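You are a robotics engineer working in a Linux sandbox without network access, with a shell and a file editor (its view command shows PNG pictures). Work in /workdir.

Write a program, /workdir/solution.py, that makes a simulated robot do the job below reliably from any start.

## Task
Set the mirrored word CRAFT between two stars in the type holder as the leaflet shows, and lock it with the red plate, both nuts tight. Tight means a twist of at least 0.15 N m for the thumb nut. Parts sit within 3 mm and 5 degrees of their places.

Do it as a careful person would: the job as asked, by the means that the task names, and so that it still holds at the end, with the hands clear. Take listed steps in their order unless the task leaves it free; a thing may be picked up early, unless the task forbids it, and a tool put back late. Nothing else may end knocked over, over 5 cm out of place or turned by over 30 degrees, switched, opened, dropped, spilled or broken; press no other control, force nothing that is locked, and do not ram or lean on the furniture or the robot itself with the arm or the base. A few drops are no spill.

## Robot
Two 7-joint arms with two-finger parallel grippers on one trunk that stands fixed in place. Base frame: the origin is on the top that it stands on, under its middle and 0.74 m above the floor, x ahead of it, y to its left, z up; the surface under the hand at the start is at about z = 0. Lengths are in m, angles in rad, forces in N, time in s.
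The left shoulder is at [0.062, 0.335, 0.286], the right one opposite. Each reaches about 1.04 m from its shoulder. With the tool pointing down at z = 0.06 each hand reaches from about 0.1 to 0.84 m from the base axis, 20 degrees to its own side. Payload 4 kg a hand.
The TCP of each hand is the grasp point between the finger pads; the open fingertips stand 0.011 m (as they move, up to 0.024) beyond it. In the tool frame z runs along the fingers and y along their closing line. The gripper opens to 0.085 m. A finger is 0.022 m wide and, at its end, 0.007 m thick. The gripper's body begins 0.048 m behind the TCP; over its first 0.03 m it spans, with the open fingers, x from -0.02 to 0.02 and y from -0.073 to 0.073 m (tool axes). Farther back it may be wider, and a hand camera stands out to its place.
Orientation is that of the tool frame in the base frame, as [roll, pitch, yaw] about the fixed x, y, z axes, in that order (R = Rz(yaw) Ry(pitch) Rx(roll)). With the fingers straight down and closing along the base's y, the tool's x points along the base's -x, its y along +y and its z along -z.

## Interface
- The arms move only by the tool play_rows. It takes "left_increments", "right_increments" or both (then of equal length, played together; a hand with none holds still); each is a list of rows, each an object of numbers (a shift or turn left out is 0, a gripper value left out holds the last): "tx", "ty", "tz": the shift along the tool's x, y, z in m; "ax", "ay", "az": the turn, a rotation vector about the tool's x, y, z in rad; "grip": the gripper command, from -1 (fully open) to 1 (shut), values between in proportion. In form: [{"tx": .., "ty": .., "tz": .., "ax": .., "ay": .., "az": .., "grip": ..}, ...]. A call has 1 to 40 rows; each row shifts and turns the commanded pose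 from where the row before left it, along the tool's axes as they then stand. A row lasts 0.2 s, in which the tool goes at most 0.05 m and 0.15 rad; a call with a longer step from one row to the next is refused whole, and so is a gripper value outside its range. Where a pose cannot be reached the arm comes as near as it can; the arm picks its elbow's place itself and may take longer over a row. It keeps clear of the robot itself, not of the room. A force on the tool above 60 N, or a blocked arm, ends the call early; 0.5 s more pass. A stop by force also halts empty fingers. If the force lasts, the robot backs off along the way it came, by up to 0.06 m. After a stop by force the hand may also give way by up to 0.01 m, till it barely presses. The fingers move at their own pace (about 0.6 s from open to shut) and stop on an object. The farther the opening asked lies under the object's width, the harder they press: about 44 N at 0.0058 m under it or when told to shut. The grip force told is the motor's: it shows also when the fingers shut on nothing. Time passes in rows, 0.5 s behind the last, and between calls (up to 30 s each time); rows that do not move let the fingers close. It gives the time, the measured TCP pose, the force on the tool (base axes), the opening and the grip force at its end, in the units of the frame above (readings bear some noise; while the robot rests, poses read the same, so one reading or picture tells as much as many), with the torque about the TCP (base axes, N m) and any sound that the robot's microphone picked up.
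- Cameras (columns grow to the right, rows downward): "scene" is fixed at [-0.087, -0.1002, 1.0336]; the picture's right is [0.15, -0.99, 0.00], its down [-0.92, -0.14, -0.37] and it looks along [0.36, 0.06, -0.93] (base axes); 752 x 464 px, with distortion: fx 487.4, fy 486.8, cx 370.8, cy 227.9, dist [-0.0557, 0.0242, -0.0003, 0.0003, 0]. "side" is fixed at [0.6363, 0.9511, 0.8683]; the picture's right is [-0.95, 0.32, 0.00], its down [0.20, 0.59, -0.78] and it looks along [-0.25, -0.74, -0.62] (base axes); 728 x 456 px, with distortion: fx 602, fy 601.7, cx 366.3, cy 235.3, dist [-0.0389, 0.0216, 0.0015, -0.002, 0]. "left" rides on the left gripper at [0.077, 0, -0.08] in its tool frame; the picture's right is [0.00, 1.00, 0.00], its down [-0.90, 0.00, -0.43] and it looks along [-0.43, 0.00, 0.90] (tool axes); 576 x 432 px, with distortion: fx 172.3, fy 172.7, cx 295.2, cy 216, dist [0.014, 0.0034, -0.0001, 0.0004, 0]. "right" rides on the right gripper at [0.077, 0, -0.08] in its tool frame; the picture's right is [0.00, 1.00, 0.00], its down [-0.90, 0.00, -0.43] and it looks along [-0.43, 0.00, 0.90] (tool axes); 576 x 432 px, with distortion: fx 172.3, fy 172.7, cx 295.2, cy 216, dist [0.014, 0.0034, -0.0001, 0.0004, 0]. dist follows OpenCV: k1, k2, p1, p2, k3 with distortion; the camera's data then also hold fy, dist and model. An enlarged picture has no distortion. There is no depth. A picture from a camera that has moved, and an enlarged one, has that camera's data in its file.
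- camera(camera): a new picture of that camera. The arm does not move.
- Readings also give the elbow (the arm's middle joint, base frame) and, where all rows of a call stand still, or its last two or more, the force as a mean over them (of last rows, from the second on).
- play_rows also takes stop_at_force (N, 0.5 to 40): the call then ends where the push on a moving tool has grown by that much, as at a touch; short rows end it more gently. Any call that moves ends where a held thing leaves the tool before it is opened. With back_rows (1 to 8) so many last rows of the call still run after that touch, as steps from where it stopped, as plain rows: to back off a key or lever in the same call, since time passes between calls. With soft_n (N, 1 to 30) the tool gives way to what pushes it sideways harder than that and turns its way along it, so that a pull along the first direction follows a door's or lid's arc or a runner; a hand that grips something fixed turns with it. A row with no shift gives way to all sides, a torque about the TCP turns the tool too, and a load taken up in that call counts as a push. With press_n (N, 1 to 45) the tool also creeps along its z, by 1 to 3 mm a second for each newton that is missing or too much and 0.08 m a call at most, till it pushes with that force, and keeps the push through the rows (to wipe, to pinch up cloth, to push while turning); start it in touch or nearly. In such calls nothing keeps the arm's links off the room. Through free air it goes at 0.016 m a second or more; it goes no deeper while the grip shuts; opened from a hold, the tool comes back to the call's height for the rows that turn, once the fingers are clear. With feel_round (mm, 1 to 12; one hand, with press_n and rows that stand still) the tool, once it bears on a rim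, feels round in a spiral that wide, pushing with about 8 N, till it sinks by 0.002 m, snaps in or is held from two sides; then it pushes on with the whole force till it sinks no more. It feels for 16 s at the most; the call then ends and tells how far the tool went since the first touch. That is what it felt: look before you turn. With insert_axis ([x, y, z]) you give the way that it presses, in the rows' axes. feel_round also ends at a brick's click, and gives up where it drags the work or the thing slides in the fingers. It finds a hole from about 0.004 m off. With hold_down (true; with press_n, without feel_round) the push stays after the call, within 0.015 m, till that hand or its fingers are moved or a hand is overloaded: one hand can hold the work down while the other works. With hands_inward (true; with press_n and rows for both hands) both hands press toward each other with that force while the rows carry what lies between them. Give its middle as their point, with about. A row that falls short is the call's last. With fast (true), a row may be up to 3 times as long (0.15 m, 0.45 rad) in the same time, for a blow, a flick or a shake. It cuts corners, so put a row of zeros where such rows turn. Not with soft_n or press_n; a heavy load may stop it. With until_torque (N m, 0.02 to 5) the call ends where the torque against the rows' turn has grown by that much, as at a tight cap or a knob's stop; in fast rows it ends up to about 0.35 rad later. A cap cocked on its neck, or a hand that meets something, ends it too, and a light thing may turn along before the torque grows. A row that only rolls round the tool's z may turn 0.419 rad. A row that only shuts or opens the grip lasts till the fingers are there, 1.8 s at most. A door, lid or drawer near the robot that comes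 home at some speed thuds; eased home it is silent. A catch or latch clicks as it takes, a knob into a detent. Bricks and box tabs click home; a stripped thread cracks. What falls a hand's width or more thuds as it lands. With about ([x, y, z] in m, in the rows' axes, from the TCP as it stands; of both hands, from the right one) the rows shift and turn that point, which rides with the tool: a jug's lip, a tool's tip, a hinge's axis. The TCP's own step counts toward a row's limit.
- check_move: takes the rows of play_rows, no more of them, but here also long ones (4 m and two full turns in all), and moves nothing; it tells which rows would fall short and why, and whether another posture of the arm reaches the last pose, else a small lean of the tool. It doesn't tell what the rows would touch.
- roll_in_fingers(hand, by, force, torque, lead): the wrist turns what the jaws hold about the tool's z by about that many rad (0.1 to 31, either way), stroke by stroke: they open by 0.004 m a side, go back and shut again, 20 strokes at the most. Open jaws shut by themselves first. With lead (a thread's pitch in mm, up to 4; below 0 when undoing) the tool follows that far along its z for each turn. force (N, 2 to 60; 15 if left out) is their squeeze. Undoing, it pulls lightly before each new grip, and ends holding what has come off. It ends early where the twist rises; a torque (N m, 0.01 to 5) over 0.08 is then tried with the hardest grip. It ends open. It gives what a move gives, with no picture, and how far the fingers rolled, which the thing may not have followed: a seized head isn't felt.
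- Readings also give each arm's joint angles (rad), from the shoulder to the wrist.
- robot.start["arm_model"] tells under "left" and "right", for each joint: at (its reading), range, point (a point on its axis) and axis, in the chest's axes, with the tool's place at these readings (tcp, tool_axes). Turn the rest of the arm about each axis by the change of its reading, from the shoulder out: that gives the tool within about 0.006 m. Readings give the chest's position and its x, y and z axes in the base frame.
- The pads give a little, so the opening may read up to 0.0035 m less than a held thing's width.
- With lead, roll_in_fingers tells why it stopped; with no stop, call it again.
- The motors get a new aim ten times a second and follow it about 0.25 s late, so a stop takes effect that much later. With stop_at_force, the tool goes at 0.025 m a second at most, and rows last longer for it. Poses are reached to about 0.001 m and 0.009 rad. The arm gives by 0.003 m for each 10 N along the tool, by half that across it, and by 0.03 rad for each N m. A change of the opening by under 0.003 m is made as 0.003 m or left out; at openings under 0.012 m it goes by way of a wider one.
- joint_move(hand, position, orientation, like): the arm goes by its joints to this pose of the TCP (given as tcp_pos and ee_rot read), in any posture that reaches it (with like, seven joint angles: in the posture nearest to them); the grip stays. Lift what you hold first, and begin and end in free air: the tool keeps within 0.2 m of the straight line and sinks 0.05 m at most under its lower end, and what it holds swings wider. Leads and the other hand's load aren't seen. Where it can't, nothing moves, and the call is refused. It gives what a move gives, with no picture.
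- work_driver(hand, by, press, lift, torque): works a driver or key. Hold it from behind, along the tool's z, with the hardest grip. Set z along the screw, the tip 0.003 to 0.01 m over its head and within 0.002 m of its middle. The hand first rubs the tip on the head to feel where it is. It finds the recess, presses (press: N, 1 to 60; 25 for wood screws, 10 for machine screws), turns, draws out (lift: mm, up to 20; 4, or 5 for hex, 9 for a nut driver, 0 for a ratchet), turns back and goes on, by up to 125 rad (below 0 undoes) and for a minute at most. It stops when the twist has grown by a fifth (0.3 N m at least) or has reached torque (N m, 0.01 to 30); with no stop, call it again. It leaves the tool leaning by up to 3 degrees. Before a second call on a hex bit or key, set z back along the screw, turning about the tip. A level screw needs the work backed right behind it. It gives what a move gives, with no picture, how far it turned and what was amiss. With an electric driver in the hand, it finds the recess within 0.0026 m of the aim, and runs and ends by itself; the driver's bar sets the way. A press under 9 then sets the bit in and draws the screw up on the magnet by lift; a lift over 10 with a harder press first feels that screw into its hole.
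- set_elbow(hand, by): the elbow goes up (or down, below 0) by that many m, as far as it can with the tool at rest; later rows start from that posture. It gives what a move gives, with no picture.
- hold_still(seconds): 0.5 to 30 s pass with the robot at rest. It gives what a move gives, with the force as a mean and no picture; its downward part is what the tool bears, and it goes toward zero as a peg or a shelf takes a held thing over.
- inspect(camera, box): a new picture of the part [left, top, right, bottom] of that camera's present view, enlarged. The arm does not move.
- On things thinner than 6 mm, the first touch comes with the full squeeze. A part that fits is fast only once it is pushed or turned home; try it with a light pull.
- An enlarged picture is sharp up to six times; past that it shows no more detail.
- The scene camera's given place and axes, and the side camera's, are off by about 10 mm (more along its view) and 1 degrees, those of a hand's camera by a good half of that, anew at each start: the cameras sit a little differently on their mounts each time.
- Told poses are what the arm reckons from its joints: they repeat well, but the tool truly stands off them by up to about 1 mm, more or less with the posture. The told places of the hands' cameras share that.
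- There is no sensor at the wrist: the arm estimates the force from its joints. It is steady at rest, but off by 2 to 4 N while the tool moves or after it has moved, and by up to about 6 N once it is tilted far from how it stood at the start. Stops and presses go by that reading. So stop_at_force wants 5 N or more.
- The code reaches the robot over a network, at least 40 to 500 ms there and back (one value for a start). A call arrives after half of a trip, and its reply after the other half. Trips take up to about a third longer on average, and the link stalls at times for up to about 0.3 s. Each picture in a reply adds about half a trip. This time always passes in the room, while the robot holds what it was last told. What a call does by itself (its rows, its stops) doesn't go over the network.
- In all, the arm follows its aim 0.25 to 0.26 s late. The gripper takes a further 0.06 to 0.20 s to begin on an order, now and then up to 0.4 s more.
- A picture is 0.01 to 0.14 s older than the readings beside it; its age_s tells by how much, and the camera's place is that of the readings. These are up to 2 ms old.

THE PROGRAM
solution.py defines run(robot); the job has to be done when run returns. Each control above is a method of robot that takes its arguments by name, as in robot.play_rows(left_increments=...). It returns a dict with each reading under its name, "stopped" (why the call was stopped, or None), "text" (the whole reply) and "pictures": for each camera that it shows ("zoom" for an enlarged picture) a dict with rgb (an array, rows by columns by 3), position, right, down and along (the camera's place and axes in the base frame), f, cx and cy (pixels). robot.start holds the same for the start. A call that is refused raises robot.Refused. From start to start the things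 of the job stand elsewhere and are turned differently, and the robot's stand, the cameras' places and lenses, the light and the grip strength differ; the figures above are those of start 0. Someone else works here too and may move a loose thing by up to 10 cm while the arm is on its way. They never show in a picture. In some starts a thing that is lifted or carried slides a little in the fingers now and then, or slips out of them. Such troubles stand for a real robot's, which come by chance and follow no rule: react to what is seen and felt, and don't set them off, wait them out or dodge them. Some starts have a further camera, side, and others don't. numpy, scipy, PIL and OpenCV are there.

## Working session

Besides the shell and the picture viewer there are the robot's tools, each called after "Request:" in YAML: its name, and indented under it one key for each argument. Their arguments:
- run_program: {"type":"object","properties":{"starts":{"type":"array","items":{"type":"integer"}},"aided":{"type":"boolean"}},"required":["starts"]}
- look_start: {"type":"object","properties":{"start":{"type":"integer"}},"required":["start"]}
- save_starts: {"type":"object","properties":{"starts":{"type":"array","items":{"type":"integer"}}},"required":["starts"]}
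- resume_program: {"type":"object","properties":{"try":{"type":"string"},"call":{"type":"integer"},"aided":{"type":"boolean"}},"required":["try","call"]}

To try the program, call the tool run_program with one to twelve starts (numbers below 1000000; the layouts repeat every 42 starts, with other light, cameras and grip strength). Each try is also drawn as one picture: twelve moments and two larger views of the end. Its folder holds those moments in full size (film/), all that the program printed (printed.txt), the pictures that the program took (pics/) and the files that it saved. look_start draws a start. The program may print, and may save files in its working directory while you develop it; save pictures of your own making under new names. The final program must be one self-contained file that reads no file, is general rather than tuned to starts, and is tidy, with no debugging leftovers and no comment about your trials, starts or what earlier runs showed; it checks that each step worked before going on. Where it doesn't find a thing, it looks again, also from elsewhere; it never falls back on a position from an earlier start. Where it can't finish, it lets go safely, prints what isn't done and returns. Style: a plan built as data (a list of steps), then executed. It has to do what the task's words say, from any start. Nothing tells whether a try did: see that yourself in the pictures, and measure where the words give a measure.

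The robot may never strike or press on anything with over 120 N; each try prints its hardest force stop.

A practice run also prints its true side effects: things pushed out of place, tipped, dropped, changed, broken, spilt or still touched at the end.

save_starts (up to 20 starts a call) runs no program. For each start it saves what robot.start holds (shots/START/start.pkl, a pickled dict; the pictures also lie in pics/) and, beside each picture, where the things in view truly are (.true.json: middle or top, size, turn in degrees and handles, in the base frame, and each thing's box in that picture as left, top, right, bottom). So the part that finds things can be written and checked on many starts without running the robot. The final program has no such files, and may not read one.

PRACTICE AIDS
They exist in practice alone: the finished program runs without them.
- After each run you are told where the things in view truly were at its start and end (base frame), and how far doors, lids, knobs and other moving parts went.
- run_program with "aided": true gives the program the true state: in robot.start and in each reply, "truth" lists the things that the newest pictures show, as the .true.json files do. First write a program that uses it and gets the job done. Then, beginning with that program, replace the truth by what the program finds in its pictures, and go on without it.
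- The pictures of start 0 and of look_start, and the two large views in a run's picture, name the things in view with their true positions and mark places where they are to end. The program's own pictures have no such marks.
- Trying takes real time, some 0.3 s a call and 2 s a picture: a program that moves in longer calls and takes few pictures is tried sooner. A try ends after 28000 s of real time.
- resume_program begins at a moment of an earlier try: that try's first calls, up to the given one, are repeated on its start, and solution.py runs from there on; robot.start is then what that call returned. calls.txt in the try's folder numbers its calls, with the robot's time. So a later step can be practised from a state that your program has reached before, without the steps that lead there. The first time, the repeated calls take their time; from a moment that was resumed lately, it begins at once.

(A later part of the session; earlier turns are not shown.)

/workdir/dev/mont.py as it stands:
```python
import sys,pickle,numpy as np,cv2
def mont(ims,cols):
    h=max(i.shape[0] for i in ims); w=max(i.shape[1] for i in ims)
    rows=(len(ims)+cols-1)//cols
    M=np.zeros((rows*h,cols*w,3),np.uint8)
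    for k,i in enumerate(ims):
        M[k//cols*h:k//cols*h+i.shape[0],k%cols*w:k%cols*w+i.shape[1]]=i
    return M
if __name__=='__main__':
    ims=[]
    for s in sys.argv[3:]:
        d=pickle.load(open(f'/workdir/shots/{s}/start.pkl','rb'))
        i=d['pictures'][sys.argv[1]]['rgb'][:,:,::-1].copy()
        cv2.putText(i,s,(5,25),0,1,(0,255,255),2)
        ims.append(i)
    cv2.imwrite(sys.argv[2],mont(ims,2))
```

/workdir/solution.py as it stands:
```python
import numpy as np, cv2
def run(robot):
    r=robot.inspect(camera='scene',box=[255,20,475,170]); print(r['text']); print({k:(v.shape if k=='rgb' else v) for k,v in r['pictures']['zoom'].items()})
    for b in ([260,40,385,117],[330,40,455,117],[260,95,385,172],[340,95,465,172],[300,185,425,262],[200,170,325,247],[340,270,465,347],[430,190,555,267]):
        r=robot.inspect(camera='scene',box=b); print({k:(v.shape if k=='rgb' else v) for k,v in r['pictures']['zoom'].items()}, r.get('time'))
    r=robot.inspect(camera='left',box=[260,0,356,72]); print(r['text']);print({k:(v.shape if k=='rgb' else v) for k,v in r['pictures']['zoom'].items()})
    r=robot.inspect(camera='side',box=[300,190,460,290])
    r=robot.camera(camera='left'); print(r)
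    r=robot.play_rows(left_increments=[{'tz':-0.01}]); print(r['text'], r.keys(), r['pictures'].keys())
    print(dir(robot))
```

View /workdir/v/m1.png

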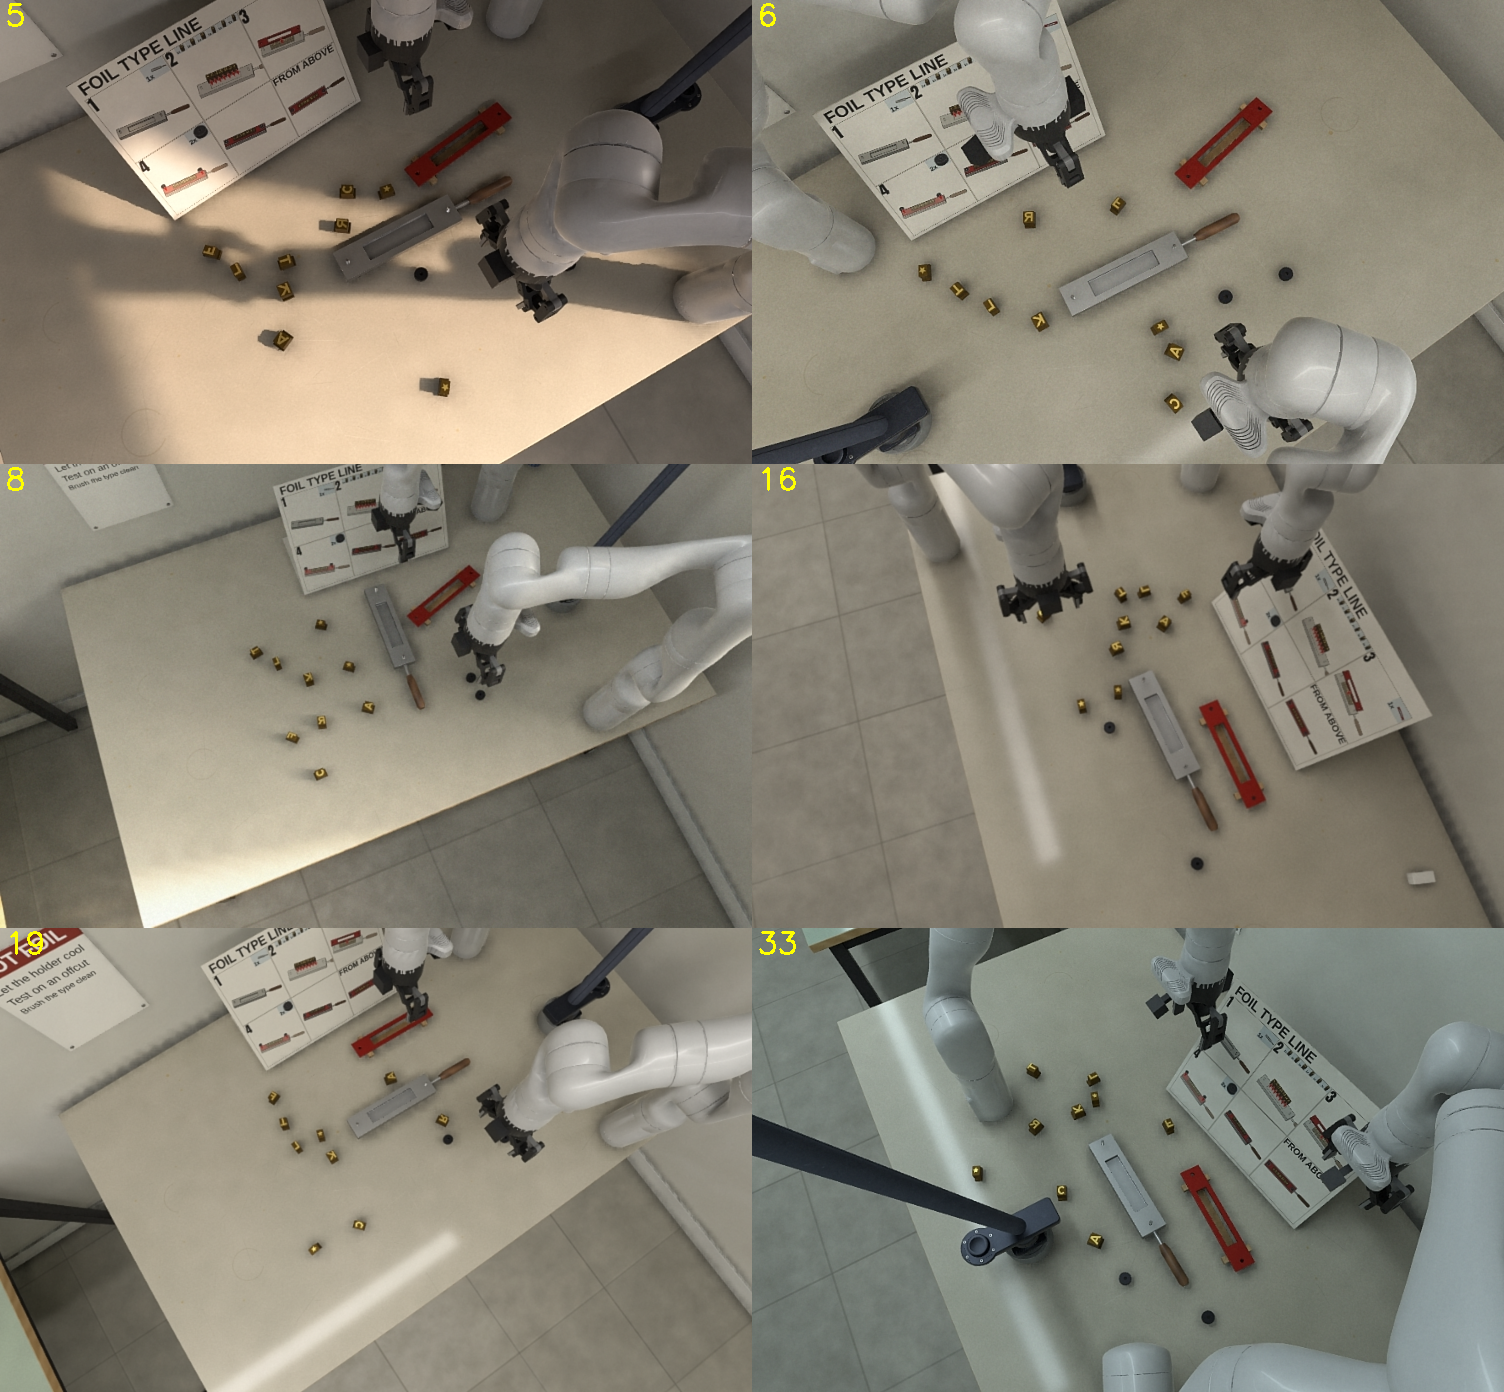

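```bash
cd /workdir; ls runs/005_start0 runs/005_start0/pics; head -c 5000 runs/005_start0/printed.txt; cat runs/005_start0/calls.txt
```

```text
runs/005_start0:
calls.txt
film
film.png
pics
printed.txt
solution.py

runs/005_start0/pics:
000_left.json
000_left.png
000_right.json
000_right.png
000_scene.json
000_scene.png
000_side.json
000_side.png
001_zoom.json
001_zoom.png
002_zoom.json
002_zoom.png
003_zoom.json
003_zoom.png
004_zoom.json
004_zoom.png
005_zoom.json
005_zoom.png
006_zoom.json
006_zoom.png
007_zoom.json
007_zoom.png
008_zoom.json
008_zoom.png
009_zoom.json
009_zoom.png
010_zoom.json
010_zoom.png
011_zoom.json
011_zoom.png
012_left.json
012_left.png
3.00 times; it has an f, cx and cy of its own
{'position': array([-0.087 , -0.1002,  1.0336]), 'right': array([ 0.1514, -0.9885,  0.    ]), 'down': array([-0.9188, -0.1407, -0.3687]), 'along': array([ 0.3644,  0.0558, -0.9296]), 'f': 1464.6, 'cx': 393.7, 'cy': 633.0, 'age_s': 0.092, 'rgb': (459, 752, 3)}
{'position': array([-0.087 , -0.1002,  1.0336]), 'right': array([ 0.1514, -0.9885,  0.    ]), 'down': array([-0.9188, -0.1407, -0.3687]), 'along': array([ 0.3644,  0.0558, -0.9296]), 'f': 2841.7, 'cx': 660.7, 'cy': 1108.1, 'age_s': 0.078, 'rgb': (459, 752, 3)} None
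{'position': array([-0.087 , -0.1002,  1.0336]), 'right': array([ 0.1514, -0.9885,  0.    ]), 'down': array([-0.9188, -0.1407, -0.3687]), 'along': array([ 0.3644,  0.0558, -0.9296]), 'f': 2850.9, 'cx': 247.8, 'cy': 1110.2, 'age_s': 0.083, 'rgb': (459, 752, 3)} None
{'position': array([-0.087 , -0.1002,  1.0336]), 'right': array([ 0.1514, -0.9885,  0.    ]), 'down': array([-0.9188, -0.1407, -0.3687]), 'along': array([ 0.3644,  0.0558, -0.9296]), 'f': 2869.7, 'cx': 662.2, 'cy': 788.6, 'age_s': 0.058, 'rgb': (459, 752, 3)} None
{'position': array([-0.087 , -0.1002,  1.0336]), 'right': array([ 0.1514, -0.9885,  0.    ]), 'down': array([-0.9188, -0.1407, -0.3687]), 'along': array([ 0.3644,  0.0558, -0.9296]), 'f': 2876.0, 'cx': 187.9, 'cy': 789.3, 'age_s': 0.054, 'rgb': (459, 752, 3)} None
{'position': array([-0.087 , -0.1002,  1.0336]), 'right': array([ 0.1514, -0.9885,  0.    ]), 'down': array([-0.9188, -0.1407, -0.3687]), 'along': array([ 0.3644,  0.0558, -0.9296]), 'f': 2895.1, 'cx': 425.4, 'cy': 255.5, 'age_s': 0.049, 'rgb': (459, 752, 3)} None
{'position': array([-0.087 , -0.1002,  1.0336]), 'right': array([ 0.1514, -0.9885,  0.    ]), 'down': array([-0.9188, -0.1407, -0.3687]), 'along': array([ 0.3644,  0.0558, -0.9296]), 'f': 2879.2, 'cx': 1019.7, 'cy': 345.1, 'age_s': 0.102, 'rgb': (459, 752, 3)} None
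{'position': array([-0.087 , -0.1002,  1.0336]), 'right': array([ 0.1514, -0.9885,  0.    ]), 'down': array([-0.9188, -0.1407, -0.3687]), 'along': array([ 0.3644,  0.0558, -0.9296]), 'f': 2876.0, 'cx': 187.9, 'cy': -249.0, 'age_s': 0.097, 'rgb': (459, 752, 3)} None
{'position': array([-0.087 , -0.1002,  1.0336]), 'right': array([ 0.1514, -0.9885,  0.    ]), 'down': array([-0.9188, -0.1407, -0.3687]), 'along': array([ 0.3644,  0.0558, -0.9296]), 'f': 2879.2, 'cx': -347.5, 'cy': 225.8, 'age_s': 0.045, 'rgb': (459, 752, 3)} None
6.08 times; it has an f, cx and cy of its own
{'position': array([0.4634, 0.0534, 0.3876]), 'right': array([-6.e-04,  1.e+00, -6.e-04]), 'down': array([9.026e-01, 9.000e-04, 4.303e-01]), 'along': array([ 4.303e-01, -3.000e-04, -9.026e-01]), 'f': 1047.1, 'cx': 211.6, 'cy': 1284.5, 'age_s': 0.034, 'rgb': (435, 576, 3)}
{'stopped': None, 'text': 'taken', 'taken': '', 'truth': [{'name': 'type holder', 'centre': [0.239, -0.086, 0.019], 'size': [0.358, 0.056, 0.038], 'yaw': -173.0, 'tilt': 0, 'foot_top_z': [0.0, 0.038]}, {'name': 'star type block', 'centre': [0.339, 0.111, 0.014], 'size': [0.016, 0.03, 0.028], 'yaw': 58.0, 'tilt': 0, 'foot_top_z': [0.0, 0.028]}, {'name': 'letter t type block', 'centre': [0.279, 0.048, 0.014], 'size': [0.018, 0.03, 0.028], 'yaw': -157.0, 'tilt': 0, 'foot_top_z': [0.0, 0.028]}, {'name': 'letter f type block', 'centre': [0.327, 0.289, 0.014], 'size': [0.017, 0.03, 0.028], 'yaw': 39.0, 'tilt': 0, 'foot_top_z': [0.0, 0.028]}, {'name': 'letter a type block', 'centre': [0.336, 0.032, 0.014], 'size': [0.022, 0.03, 0.028], 'yaw': 11.0, 'tilt': 0, 'foot_top_z': [0.0, 0.028]}, {'name': 'letter r type block', 'centre': [0.364, 0.36, 0.014], 'size': [0.02, 0.03, 0.028], 'yaw': 128.0, 'tilt': 0, 'foot_top_z': [0.0, 0.028]}, {'name': 'letter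 c type block', 'centre': [0.17, 0.001, 0.014], 'size': [0.019, 0.03, 0.028], 'yaw': -129.0, 'tilt': 0, 'foot_top_z': [0.0, 0.028]}, {'name': 'star type block', 'centre': [0.206, 0.171, 0.014], 'size': [0.016, 0.03, 0.028], 'yaw': -134.0, 'tilt': 0, 'foot_top_z': [0.0, 0.028]}, {'name': 'keeper plate', 'centre': [0.342, -0.312, 0.015], 'size': [0.232, 0.044, 0.006], 'yaw': -107.0, 'tilt': 0, 'foot_top_z': [0.012, 0.018]}, {'name': 'thumb nut', 'centre': [0.15, -0.177, 0.006], 'size': [0.025, 0.024, 0.012], 'yaw': -32.0, 'tilt': 0, 'foot_top_z': [0.0, 0.012]}, {'name': 'thumb nut', 'centre': [0.195, -0.255, 0.006], 'size': [0.025, 0.024, 0.012], 'yaw': -55.0, 'tilt': 0, 'foot_top_z': [0.0, 0.012]}, {'name': 'leaflet', 'centre': [0.592, 0.034, 0.133], 'size': [0.42, 0.193, 0.265], 'yaw': -88.0, 'tilt': 0, 'foot_top_z': [0.0, 0.265]}, {'name': 'plate rest', 'centre': [0.342, -0.312, 0.006], 'size': [0.184, 0.064, 0.012], 'yaw': -107.0, 'tilt': 0, 'foot_top_z': [0.0, 0.012]}, {'name': 'letter l type block', 'centre': [0.34, 0.22, 0.014], 'size': [0.015, 0.03, 0.028], 'yaw': -87.0, 'tilt': 0, 'foot_top_z': [0.0, 0.028]}, {'name': 'eraser', 'centre': [0.67, -0.55, 0.006], 'size': [0.022, 0.052, 0.012], 'yaw': -104.0, 'tilt': 0, 'foot_top_z': [0.0, 0.012]}, {'name': 'letter k type 1 0.2 s inspect
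2 0.5 s inspect
3 0.8 s inspect
4 1.1 s inspect
5 1.5 s inspect
6 1.8 s inspect
7 2.1 s inspect
8 2.4 s inspect
9 2.8 s inspect
10 3.1 s inspect
11 3.4 s inspect
12 3.8 s camera
13 4.8 s play_rows
```

```bash
cd /workdir; cat > dev/m.py <<'E'
import sys,cv2
sys.path.insert(0,'/workdir/dev')
from mont import mont
out=sys.argv[1]; cols=int(sys.argv[2])
cv2.imwrite(out,mont([cv2.imread(p) for p in sys.argv[3:]],cols))
E
P=runs/005_start0/pics; python3 dev/m.py v/a.png 2 $P/00[2-5]_zoom.png; python3 dev/m.py v/b.png 2 $P/00[6-9]_zoom.png $P/010_zoom.png $P/011_zoom.png
```

```text
(no output)
```

View /workdir/v/a.png

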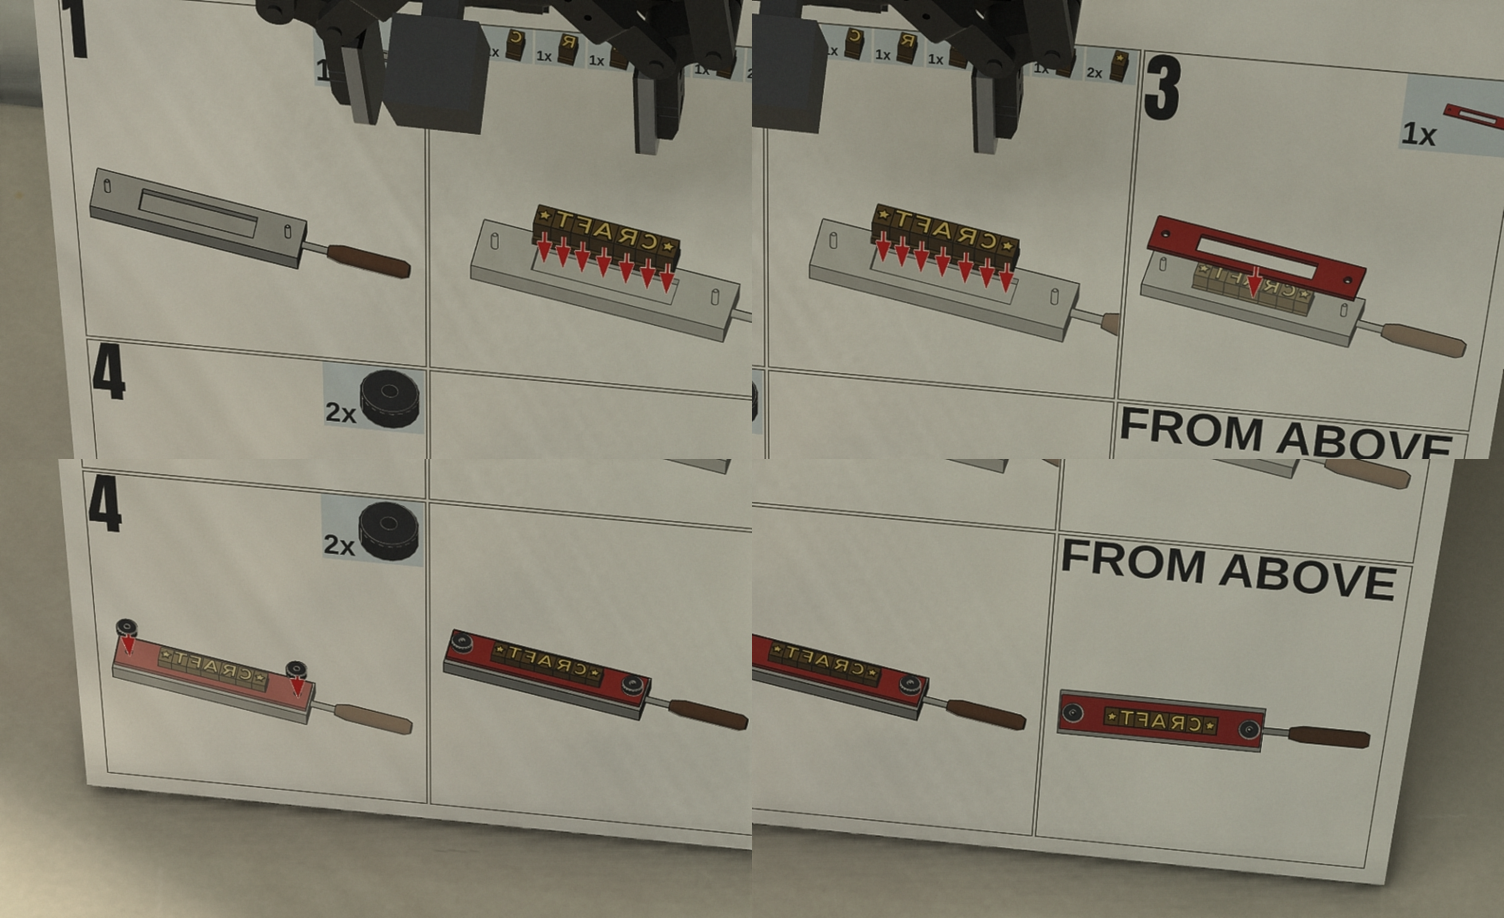

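View /workdir/v/b.png

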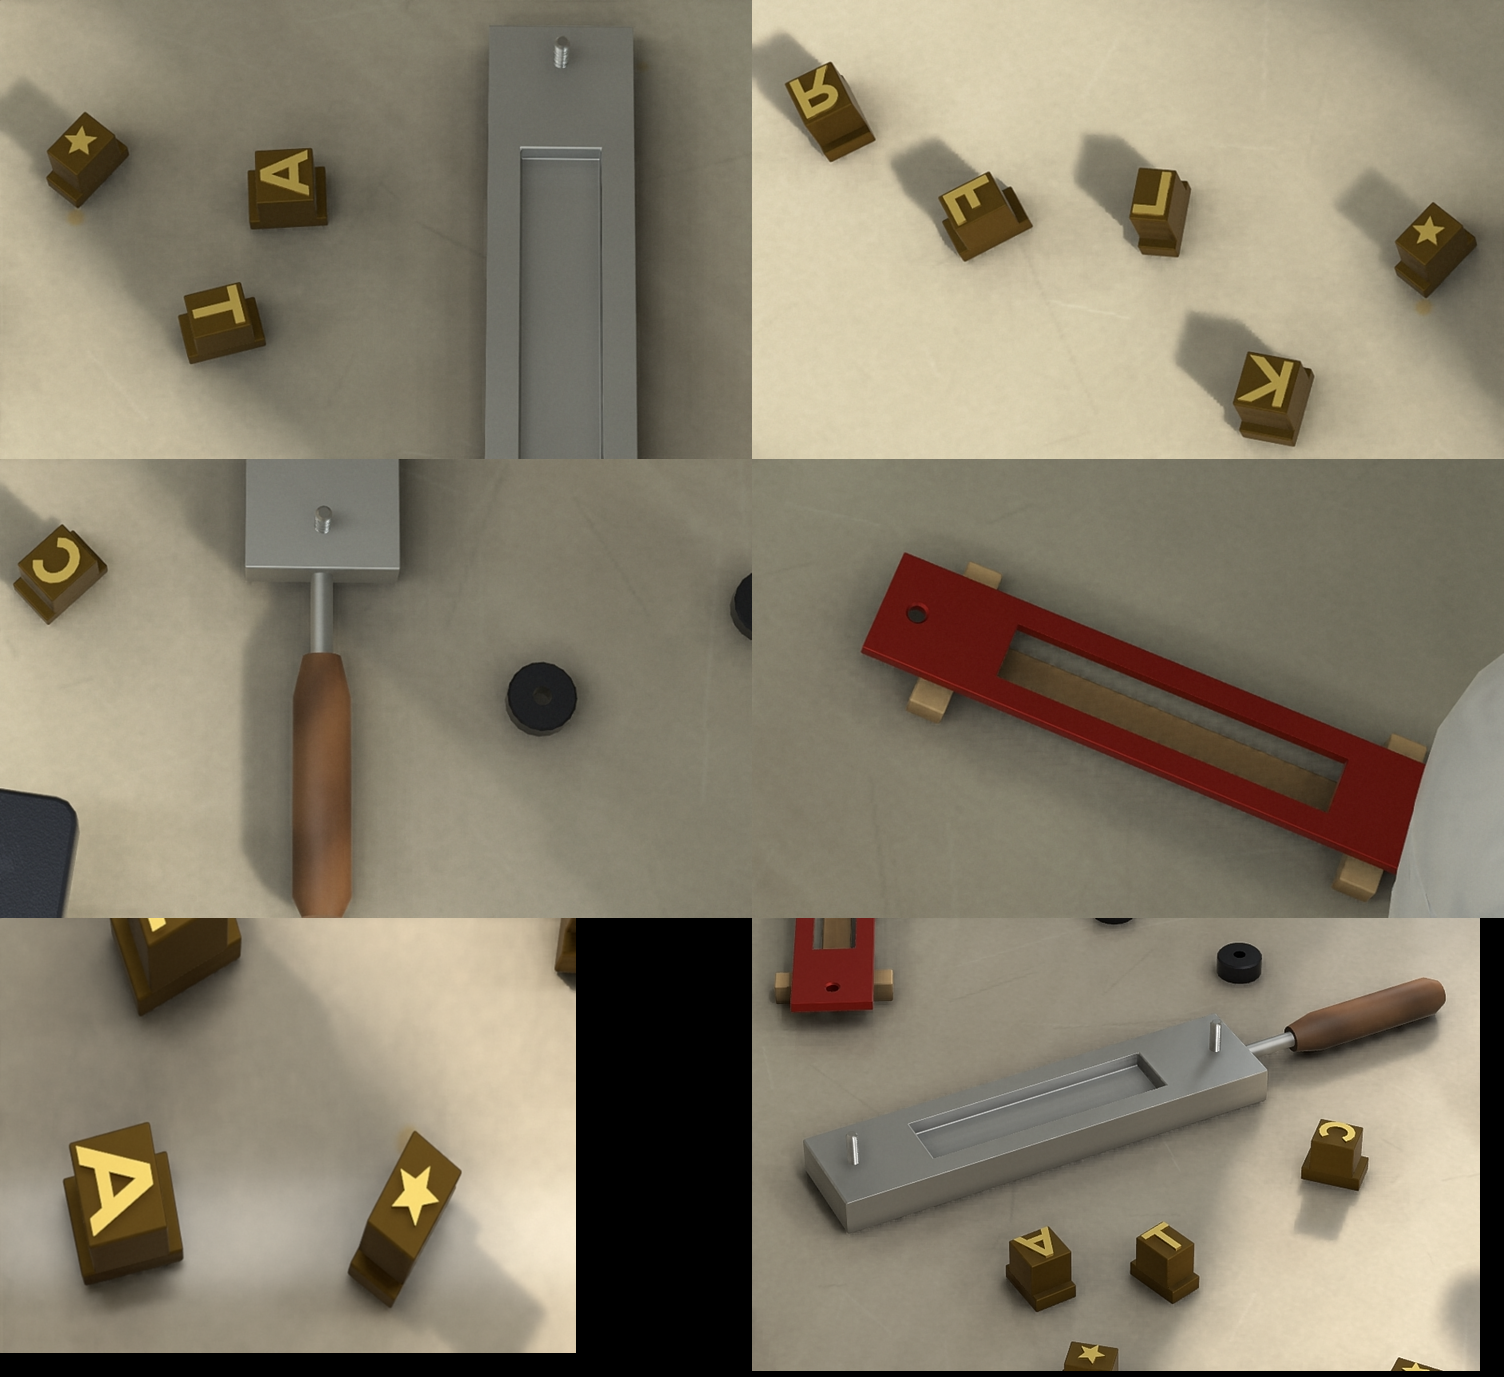

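View /workdir/runs/005_start0/film.png

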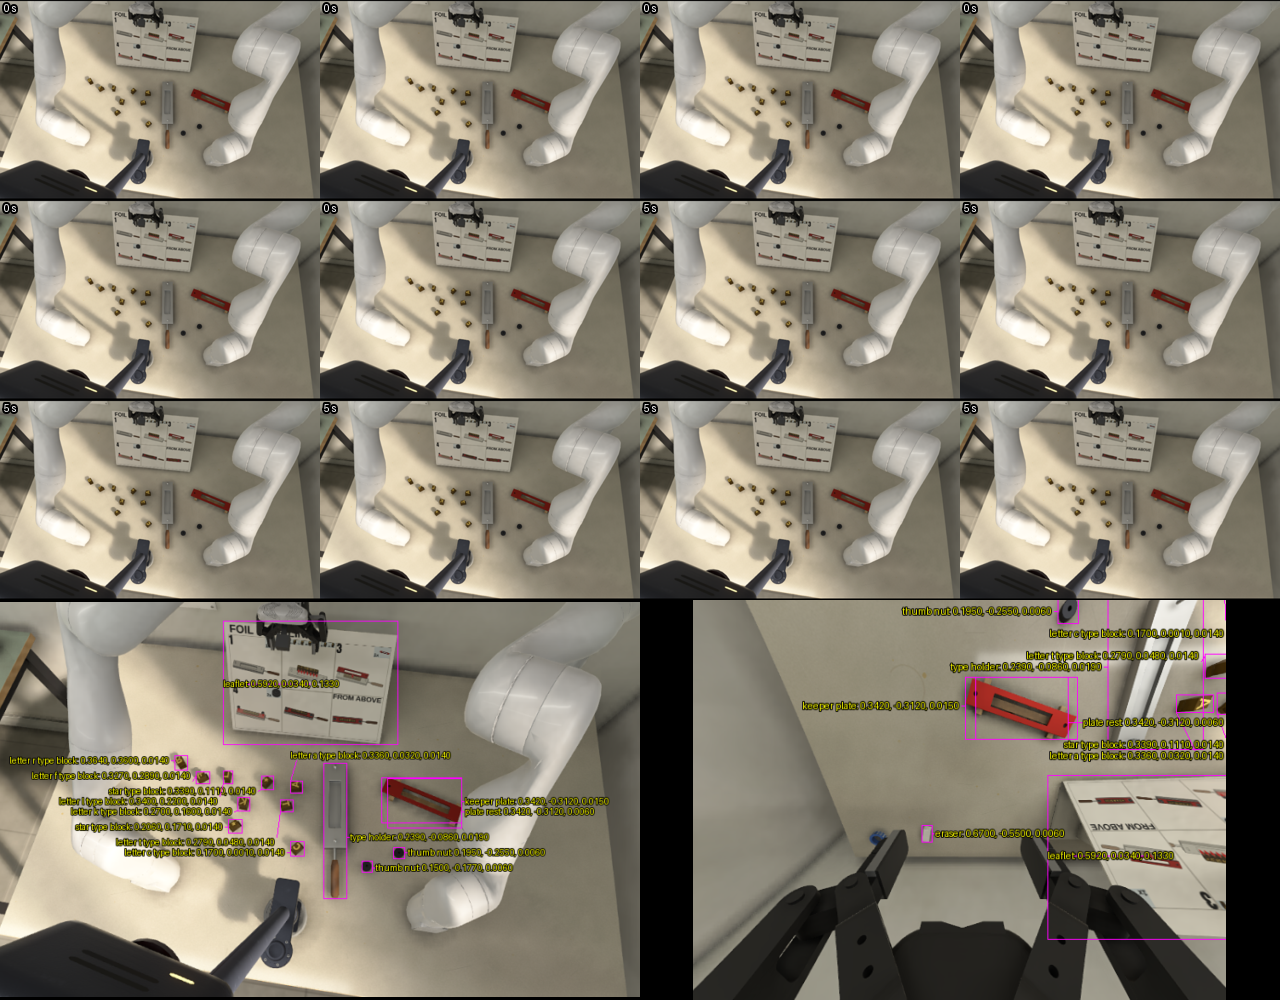

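```bash
cd /workdir; cat > dev/xlib.py <<'E'
import numpy as np, cv2, pickle
from scipy.spatial.transform import Rotation as Rot
np.set_printoptions(precision=4, suppress=True, linewidth=160)
def down(yaw,tilt=0,roll=0):
    # tool x at heading yaw
    c,s=np.cos(yaw),np.sin(yaw)
    R=np.array([[c,s,0],[s,-c,0],[0,0,-1.]])
    return R@Rot.from_euler('y',tilt).as_matrix()@Rot.from_euler('x',roll).as_matrix()
class X:
    def __init__(s,robot):
        s.r=robot; s.last=robot.start; s.log=[]; s.truth=robot.start.get('truth')
        s.cmd={h:s.pose(h) for h in('left','right')}
    def pose(s,h):
        return np.array(s.last[h+'_tcp_pos']),Rot.from_euler('xyz',s.last[h+'_ee_rot']).as_matrix()
    def rows(s,h,p,R,step=0.04,astep=0.14,frm=None):
        p0,R0=frm or s.cmd[h]
        rv=Rot.from_matrix(R0.T@R).as_rotvec()
        n=int(max(1,np.ceil(np.linalg.norm(p-p0)/step),np.ceil(np.linalg.norm(rv)/astep)))
        out=[]
        for i in range(n):
            Ri=R0@Rot.from_rotvec(rv*i/n).as_matrix()
            t=Ri.T@(p-p0)/n
            out.append(dict(zip(('tx','ty','tz','ax','ay','az'),map(float,np.r_[t,rv/n]))))
        return out
    def play(s,h,rows,**k):
        s.last=s.r.play_rows(**{h+'_increments':rows},**k)
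        if s.last.get('truth'): s.truth=s.last['truth']
        return s.last
    def move(s,h,p,R,step=0.04,astep=0.14,still=0,**k):
        p=np.array(p,float)
        r=s.play(h,s.rows(h,p,R,step,astep)+[{}]*still,**k); s.cmd[h]=(p,R)
        q,Q=s.pose(h)
        print(h,'t',r['time'],'to',p,'err mm',(q-p)*1000,'rot',Rot.from_matrix(Q@R.T).as_rotvec(),'F',r[h+'_wrist_force'],r['stopped'])
        if r['stopped']: s.cmd[h]=(q,Q); print(r['text'])
        return r
    def grip(s,h,w):
        r=s.play(h,[{'grip':float(np.clip(1-2*w/0.085,-1,1))}]); print('grip',w,r[h+'_grip_width'],r[h+'_finger_force']); return r
    def shot(s,cam,box=None,tag=''):
        r=s.r.inspect(camera=cam,box=[int(b) for b in box]) if box is not None else s.r.camera(camera=cam)
        pic=r['pictures']['zoom' if box is not None else cam]
        s.log.append(dict(cam=cam,box=box,tag=tag,pic=pic,read={k:v for k,v in s.last.items() if k not in('pictures','text')},truth=r.get('truth')))
        return pic
    def aim(s,h,P,size=96,tag=''):
        p,R=s.pose(h); c=p+R@[0.077,0,-0.08]; A=R@np.array([[0,1,0],[-.9026,0,-.4303],[-.4303,0,.9026]]).T
        q=A.T@(np.array(P)-c); u,v=295.2+172.3*q[0]/q[2],216+172.7*q[1]/q[2]
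        w,hh=size,size*3//4
        l=int(np.clip(u-w/2,0,576-w)); t=int(np.clip(v-hh/2,0,432-hh))
        return s.shot(h,[l,t,l+w,t+hh],tag)
    def save(s,n='log.pkl'): pickle.dump(s.log,open(n,'wb'))
E
cat > dev/e1.py <<'E'
def run(robot):
    x=X(robot); h='left'; D=np.radians
    x.move(h,[0.36,0.03,0.33],down(D(180)))
    print(x.last['text'])
    x.move(h,[0.36,0.03,0.15],down(D(180)))
    print('zero rows'); 
    for i in range(2): x.move(h,*x.cmd[h])
    for d in ([0.0003,0,0],[0.0003,0,0],[0.0003,0,0],[-0.0003,0,0],[-0.0003,0,0],[-0.0003,0,0],[0,0.001,0],[0,0.001,0],[0,-0.001,0],[0,-0.001,0],[0,0,0.001],[0,0,0.001],[0,0,-0.001],[0,0,-0.001],[0.005,0,0],[-0.005,0,0],[0,0.005,0],[0,-0.005,0]):
        x.move(h,x.cmd[h][0]+d,x.cmd[h][1],still=1)
    x.shot(h,tag='full')
    A=np.array([0.336,0.032,0.028])
    for yaw,tilt,roll,dz,off in ((180,0,0,0.12,0.04),(180,0,0,0.04,0.02),(225,0,0,0.04,0.02),(270,0,0,0.04,0.02),(315,0,0,0.04,0.02),(360,0,0,0.04,0.02),(360,0,0,0.04,0.06),(300,20,0,0.04,0.02),(300,-20,0,0.04,0.02),(300,0,20,0.04,0.02),(300,0,-20,0.04,0.02)):
        R=down(D(yaw),D(tilt),D(roll))
        x.move(h,A-R@[off,0,dz],R,still=1)
        x.aim(h,A,tag='A')
    x.shot(h,tag='full')
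    x.save()
E
cat dev/xlib.py dev/e1.py > solution.py
```

```text
(no output)
```

Request:
run_program:
  starts: [0]
  aided: true

```text
start 0: the program ran to its end; ended at 51 s after 46 calls; force stops 0; side effects: none; picture: runs/006_start0/film.png
truly, at the start (base frame, m): type holder middle [0.239, -0.086, 0.019], turned -173.0 degrees; star type block middle [0.339, 0.111, 0.014], turned 58.0 degrees; letter t type block middle [0.279, 0.048, 0.014], turned -157.0 degrees; letter f type block middle [0.327, 0.289, 0.014], turned 39.0 degrees; letter a type block middle [0.336, 0.032, 0.014], turned 11.0 degrees; letter r type block middle [0.364, 0.36, 0.014], turned 128.0 degrees; letter c type block middle [0.17, 0.001, 0.014], turned -129.0 degrees; star type block middle [0.206, 0.171, 0.014], turned -134.0 degrees; keeper plate middle [0.342, -0.312, 0.015], turned -107.0 degrees; thumb nut middle [0.15, -0.177, 0.006], turned -32.0 degrees; thumb nut middle [0.195, -0.255, 0.006], turned -55.0 degrees; leaflet middle [0.592, 0.034, 0.133], turned -88.0 degrees; plate rest middle [0.342, -0.312, 0.006], turned -107.0 degrees; letter l type block middle [0.34, 0.22, 0.014], turned -87.0 degrees; eraser middle [0.67, -0.55, 0.006], turned -104.0 degrees; letter k type block middle [0.27, 0.16, 0.014], turned -93.0 degrees
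truly, at the end (base frame, m): type holder middle [0.239, -0.086, 0.019], turned -173.0 degrees; star type block middle [0.339, 0.111, 0.014], turned 58.0 degrees; letter t type block middle [0.279, 0.048, 0.014], turned -157.0 degrees; letter f type block middle [0.327, 0.289, 0.014], turned 39.0 degrees; letter a type block middle [0.336, 0.032, 0.014], turned 11.0 degrees; letter r type block middle [0.364, 0.36, 0.014], turned 128.0 degrees; letter c type block middle [0.17, 0.001, 0.014], turned -129.0 degrees; star type block middle [0.206, 0.171, 0.014], turned -134.0 degrees; keeper plate middle [0.342, -0.312, 0.015], turned -107.0 degrees; thumb nut middle [0.15, -0.177, 0.006], turned -32.0 degrees; thumb nut middle [0.195, -0.255, 0.006], turned -55.0 degrees; letter k type block middle [0.27, 0.16, 0.014], turned -93.0 degrees; letter l type block middle [0.34, 0.22, 0.014], turned -87.0 degrees; leaflet middle [0.592, 0.034, 0.133], turned -88.0 degrees; plate rest middle [0.342, -0.312, 0.006], turned -107.0 degrees; eraser middle [0.67, -0.55, 0.006], turned -104.0 degrees
0.     -0.0016] F [-1.4, -1.7, 0.3] None
left t 15.3 to [0.36  0.031 0.15 ] err mm [-0.5  0.3 -0.3] rot [ 0.0006 -0.     -0.0016] F [-1.1, -2.4, 0.1] None
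left t 16.5 to [0.36 0.03 0.15] err mm [-0.3  0.3 -0.4] rot [ 0.0006 -0.     -0.0016] F [-0.7, -1.7, -0.6] None
left t 17.6 to [0.36  0.03  0.151] err mm [-0.2  0.2 -0.5] rot [ 0.0006 -0.     -0.0016] F [-1.2, -1.8, -0.9] None
left t 18.7 to [0.36  0.03  0.152] err mm [-0.4 -0.2 -0.4] rot [ 0.0006 -0.     -0.0016] F [-1.4, -2.8, -1.1] None
left t 19.8 to [0.36  0.03  0.151] err mm [-0.4  0.  -0.7] rot [ 0.0006 -0.     -0.0016] F [-1.4, -2.9, -1.4] None
left t 20.9 to [0.36 0.03 0.15] err mm [-0.3  0.1 -0.6] rot [ 0.0006 -0.     -0.0016] F [-0.9, -2.3, -1.0] None
left t 22.0 to [0.365 0.03  0.15 ] err mm [ 0.1  0.7 -0.7] rot [ 0.0006 -0.     -0.0016] F [-1.0, -2.4, -1.6] None
left t 23.1 to [0.36 0.03 0.15] err mm [ 0.2  0.4 -0.7] rot [ 0.0006 -0.     -0.0016] F [-1.0, -2.0, -0.3] None
left t 24.3 to [0.36  0.035 0.15 ] err mm [0.5 0.5 0.4] rot [ 0.0006 -0.     -0.0016] F [-1.3, -1.2, 0.1] None
left t 25.4 to [0.36 0.03 0.15] err mm [-0.5  0.4 -0.1] rot [ 0.0006 -0.     -0.0016] F [-1.9, -1.9, -0.5] None
left t 26.8 to [0.376 0.032 0.148] err mm [ 0.4  0.3 -0.2] rot [ 0.0006  0.002  -0.0016] F [0.0, -3.4, 0.0] None
left t 28.7 to [0.356 0.032 0.068] err mm [-0.3  0.8 -0.5] rot [ 0.0006 -0.     -0.0016] F [-0.4, -0.1, -2.3] None
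left t 31.1 to [0.3501 0.0461 0.068 ] err mm [-0.4421  0.5579 -0.6   ] rot [-0.0003  0.0025 -0.0038] F [0.1, -0.2, -1.0] None
left t 33.5 to [0.336 0.052 0.068] err mm [ 0.1  0.6 -0.5] rot [-0.     -0.0036 -0.0022] F [2.2, -1.7, -1.3] None
left t 36.0 to [0.3219 0.0461 0.068 ] err mm [-0.1579  0.3579 -0.3   ] rot [ 0.0003 -0.0003  0.0004] F [-1.3, -2.0, -0.6] None
left t 38.4 to [0.316 0.032 0.068] err mm [-0.6 -0.1 -0.5] rot [-0.0004  0.     -0.002 ] F [0.9, -1.6, 0.3] None
left t 40.1 to [0.276 0.032 0.068] err mm [-0.3 -0.  -0.4] rot [-0.0016 -0.002  -0.003 ] F [-1.0, -1.2, -0.8] None
left t 42.9 to [0.3198 0.0601 0.0587] err mm [-0.6627  0.8761 -0.2473] rot [-0.0029  0.0012 -0.0067] F [0.4, -2.0, 0.6] None
left t 45.4 to [0.3334 0.0364 0.0724] err mm [-0.5435  0.472  -0.0281] rot [ 0.0027  0.0033 -0.0043] F [-0.3, 0.8, 1.8] None
left t 47.5 to [0.3142 0.0425 0.0656] err mm [ 0.0479  0.4199 -0.6877] rot [-0.0007  0.0013  0.0002] F [-1.0, -0.7, -2.1] None
left t 49.9 to [0.3378 0.0562 0.0656] err mm [ 0.2521  0.3391 -0.3877] rot [-0.0015 -0.0014  0.0002] F [0.5, -3.1, -0.3] None
```

```bash
cd /workdir; head -40 runs/006_start0/printed.txt | cut -c1-150; ls runs/006_start0; P=runs/006_start0/pics; ls $P | grep png | tr '\n' ' '; python3 dev/m.py v/a.png 3 $P/*left.png $(ls $P/*zoom.png | head -6)
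```

```text
left t 1.6 to [0.36 0.03 0.33] err mm [-0.2  0.   0.1] rot [ 0.0004 -0.005   0.0006] F [0.5, -1.2, 2.1] None
time: 1.6
left_tcp_pos: [0.3598, 0.03, 0.3301]
left_ee_rot: [-3.142, 0.005, -3.141]
left_wrist_force: [0.5, -1.2, 2.1]
left_wrist_torque: [0.14, 0.03, 0.03]
left_grip_width: 0.0853
left_finger_force: 0.0
left_joint angles: [0.429, 0.312, -0.496, 1.45, 0.152, 1.414, 2.213]
left_elbow: [0.177, 0.2827, 0.6871]
right_tcp_pos: [0.4428, -0.43, 0.3184]
right_ee_rot: [-3.142, 0.0, -3.14]
right_wrist_force: [0.0, -0.1, 0.1]
right_wrist_torque: [0.02, -0.03, -0.02]
right_grip_width: 0.0853
right_finger_force: 0.1
right_joint angles: [0.536, 0.307, 1.07, 1.606, -0.272, 1.393, -2.576]
right_elbow: [0.1781, -0.27, 0.6851]
left joints allow a turn about the tool's z of: [1.571, -5.585]
chest position: [-0.0001, 0.0002, 0.2859]
chest axes: [[1.0, 0.0, 0.0], [0.0, 1.0, 0.0], [0.0, 0.0, 1.0]]
left t 3.5 to [0.36 0.03 0.15] err mm [-0.2  0.  -0.8] rot [ 0.0006  0.002  -0.0016] F [-1.0, -1.0, 1.6] None
zero rows
left t 4.4 to [0.36 0.03 0.15] err mm [ 0.   0.  -0.3] rot [ 0.0006 -0.     -0.0016] F [-0.9, -1.1, 1.4] None
left t 5.3 to [0.36 0.03 0.15] err mm [-0.1  0.  -0.4] rot [ 0.0006 -0.     -0.0016] F [-0.8, -1.0, 1.6] None
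left t 6.5 to [0.3603 0.03   0.15  ] err mm [-0.4  0.  -0.4] rot [ 0.0006 -0.     -0.0016] F [-1.1, -1.0, 1.6] None
left t 7.6 to [0.3606 0.03   0.15  ] err mm [ 0.3  0.3 -0.4] rot [ 0.0006 -0.     -0.0016] F [-1.2, -1.3, 1.0] None
left t 8.7 to [0.3609 0.03   0.15  ] err mm [-0.1  0.3 -0.3] rot [ 0.0006 -0.     -0.0016] F [-1.2, -1.3, 1.0] None
left t 9.8 to [0.3606 0.03   0.15  ] err mm [ 0.2  0.3 -0.4] rot [ 0.0006 -0.     -0.0016] F [-1.2, -1.3, 1.0] None
left t 10.9 to [0.3603 0.03   0.15  ] err mm [ 0.5  0.3 -0.4] rot [ 0.0006 -0.     -0.0016] F [-1.4, -1.3, 1.0] None
left t 12.0 to [0.36 0.03 0.15] err mm [-0.3  0.2 -0.2] rot [ 0.0006 -0.     -0.0016] F [-1.1, -1.7, 0.8] None
left t 13.1 to [0.36  0.031 0.15 ] err mm [-0.4  0.  -0.6] rot [ 0.0006 -0.     -0.0016] F [-1.7, -1.7, 1.0] None
left t 14.2 to [0.36  0.032 0.15 ] err mm [-0.5  0.  -0.3] rot [ 0.0006 -0.     -0.0016] F [-1.4, -1.7, 0.3] None
left t 15.3 to [0.36  0.031 0.15 ] err mm [-0.5  0.3 -0.3] rot [ 0.0006 -0.     -0.0016] F [-1.1, -2.4, 0.1] None
left t 16.5 to [0.36 0.03 0.15] err mm [-0.3  0.3 -0.4] rot [ 0.0006 -0.     -0.0016] F [-0.7, -1.7, -0.6] None
left t 17.6 to [0.36  0.03  0.151] err mm [-0.2  0.2 -0.5] rot [ 0.0006 -0.     -0.0016] F [-1.2, -1.8, -0.9] None
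left t 18.7 to [0.36  0.03  0.152] err mm [-0.4 -0.2 -0.4] rot [ 0.0006 -0.     -0.0016] F [-1.4, -2.8, -1.1] None
left t 19.8 to [0.36  0.03  0.151] err mm [-0.4  0.  -0.7] rot [ 0.0006 -0.     -0.0016] F [-1.4, -2.9, -1.4] None
left t 20.9 to [0.36 0.03 0.15] err mm [-0.3  0.1 -0.6] rot [ 0.0006 -0.     -0.0016] F [-0.9, -2.3, -1.0] None
left t 22.0 to [0.365 0.03  0.15 ] err mm [ 0.1  0.7 -0.7] rot [ 0.0006 -0.     -0.0016] F [-1.0, -2.4, -1.6] None
calls.txt
film
film.png
log.pkl
pics
printed.txt
solution.py
000_left.png 000_right.png 000_scene.png 000_side.png 027_left.png 029_zoom.png 032_zoom.png 034_zoom.png 036_zoom.png 039_zoom.png 041_zoom.png 044_zoom.png 046_zoom.png 049_zoom.png 051_zoom.png 053_zoom.png 054_left.png 
```

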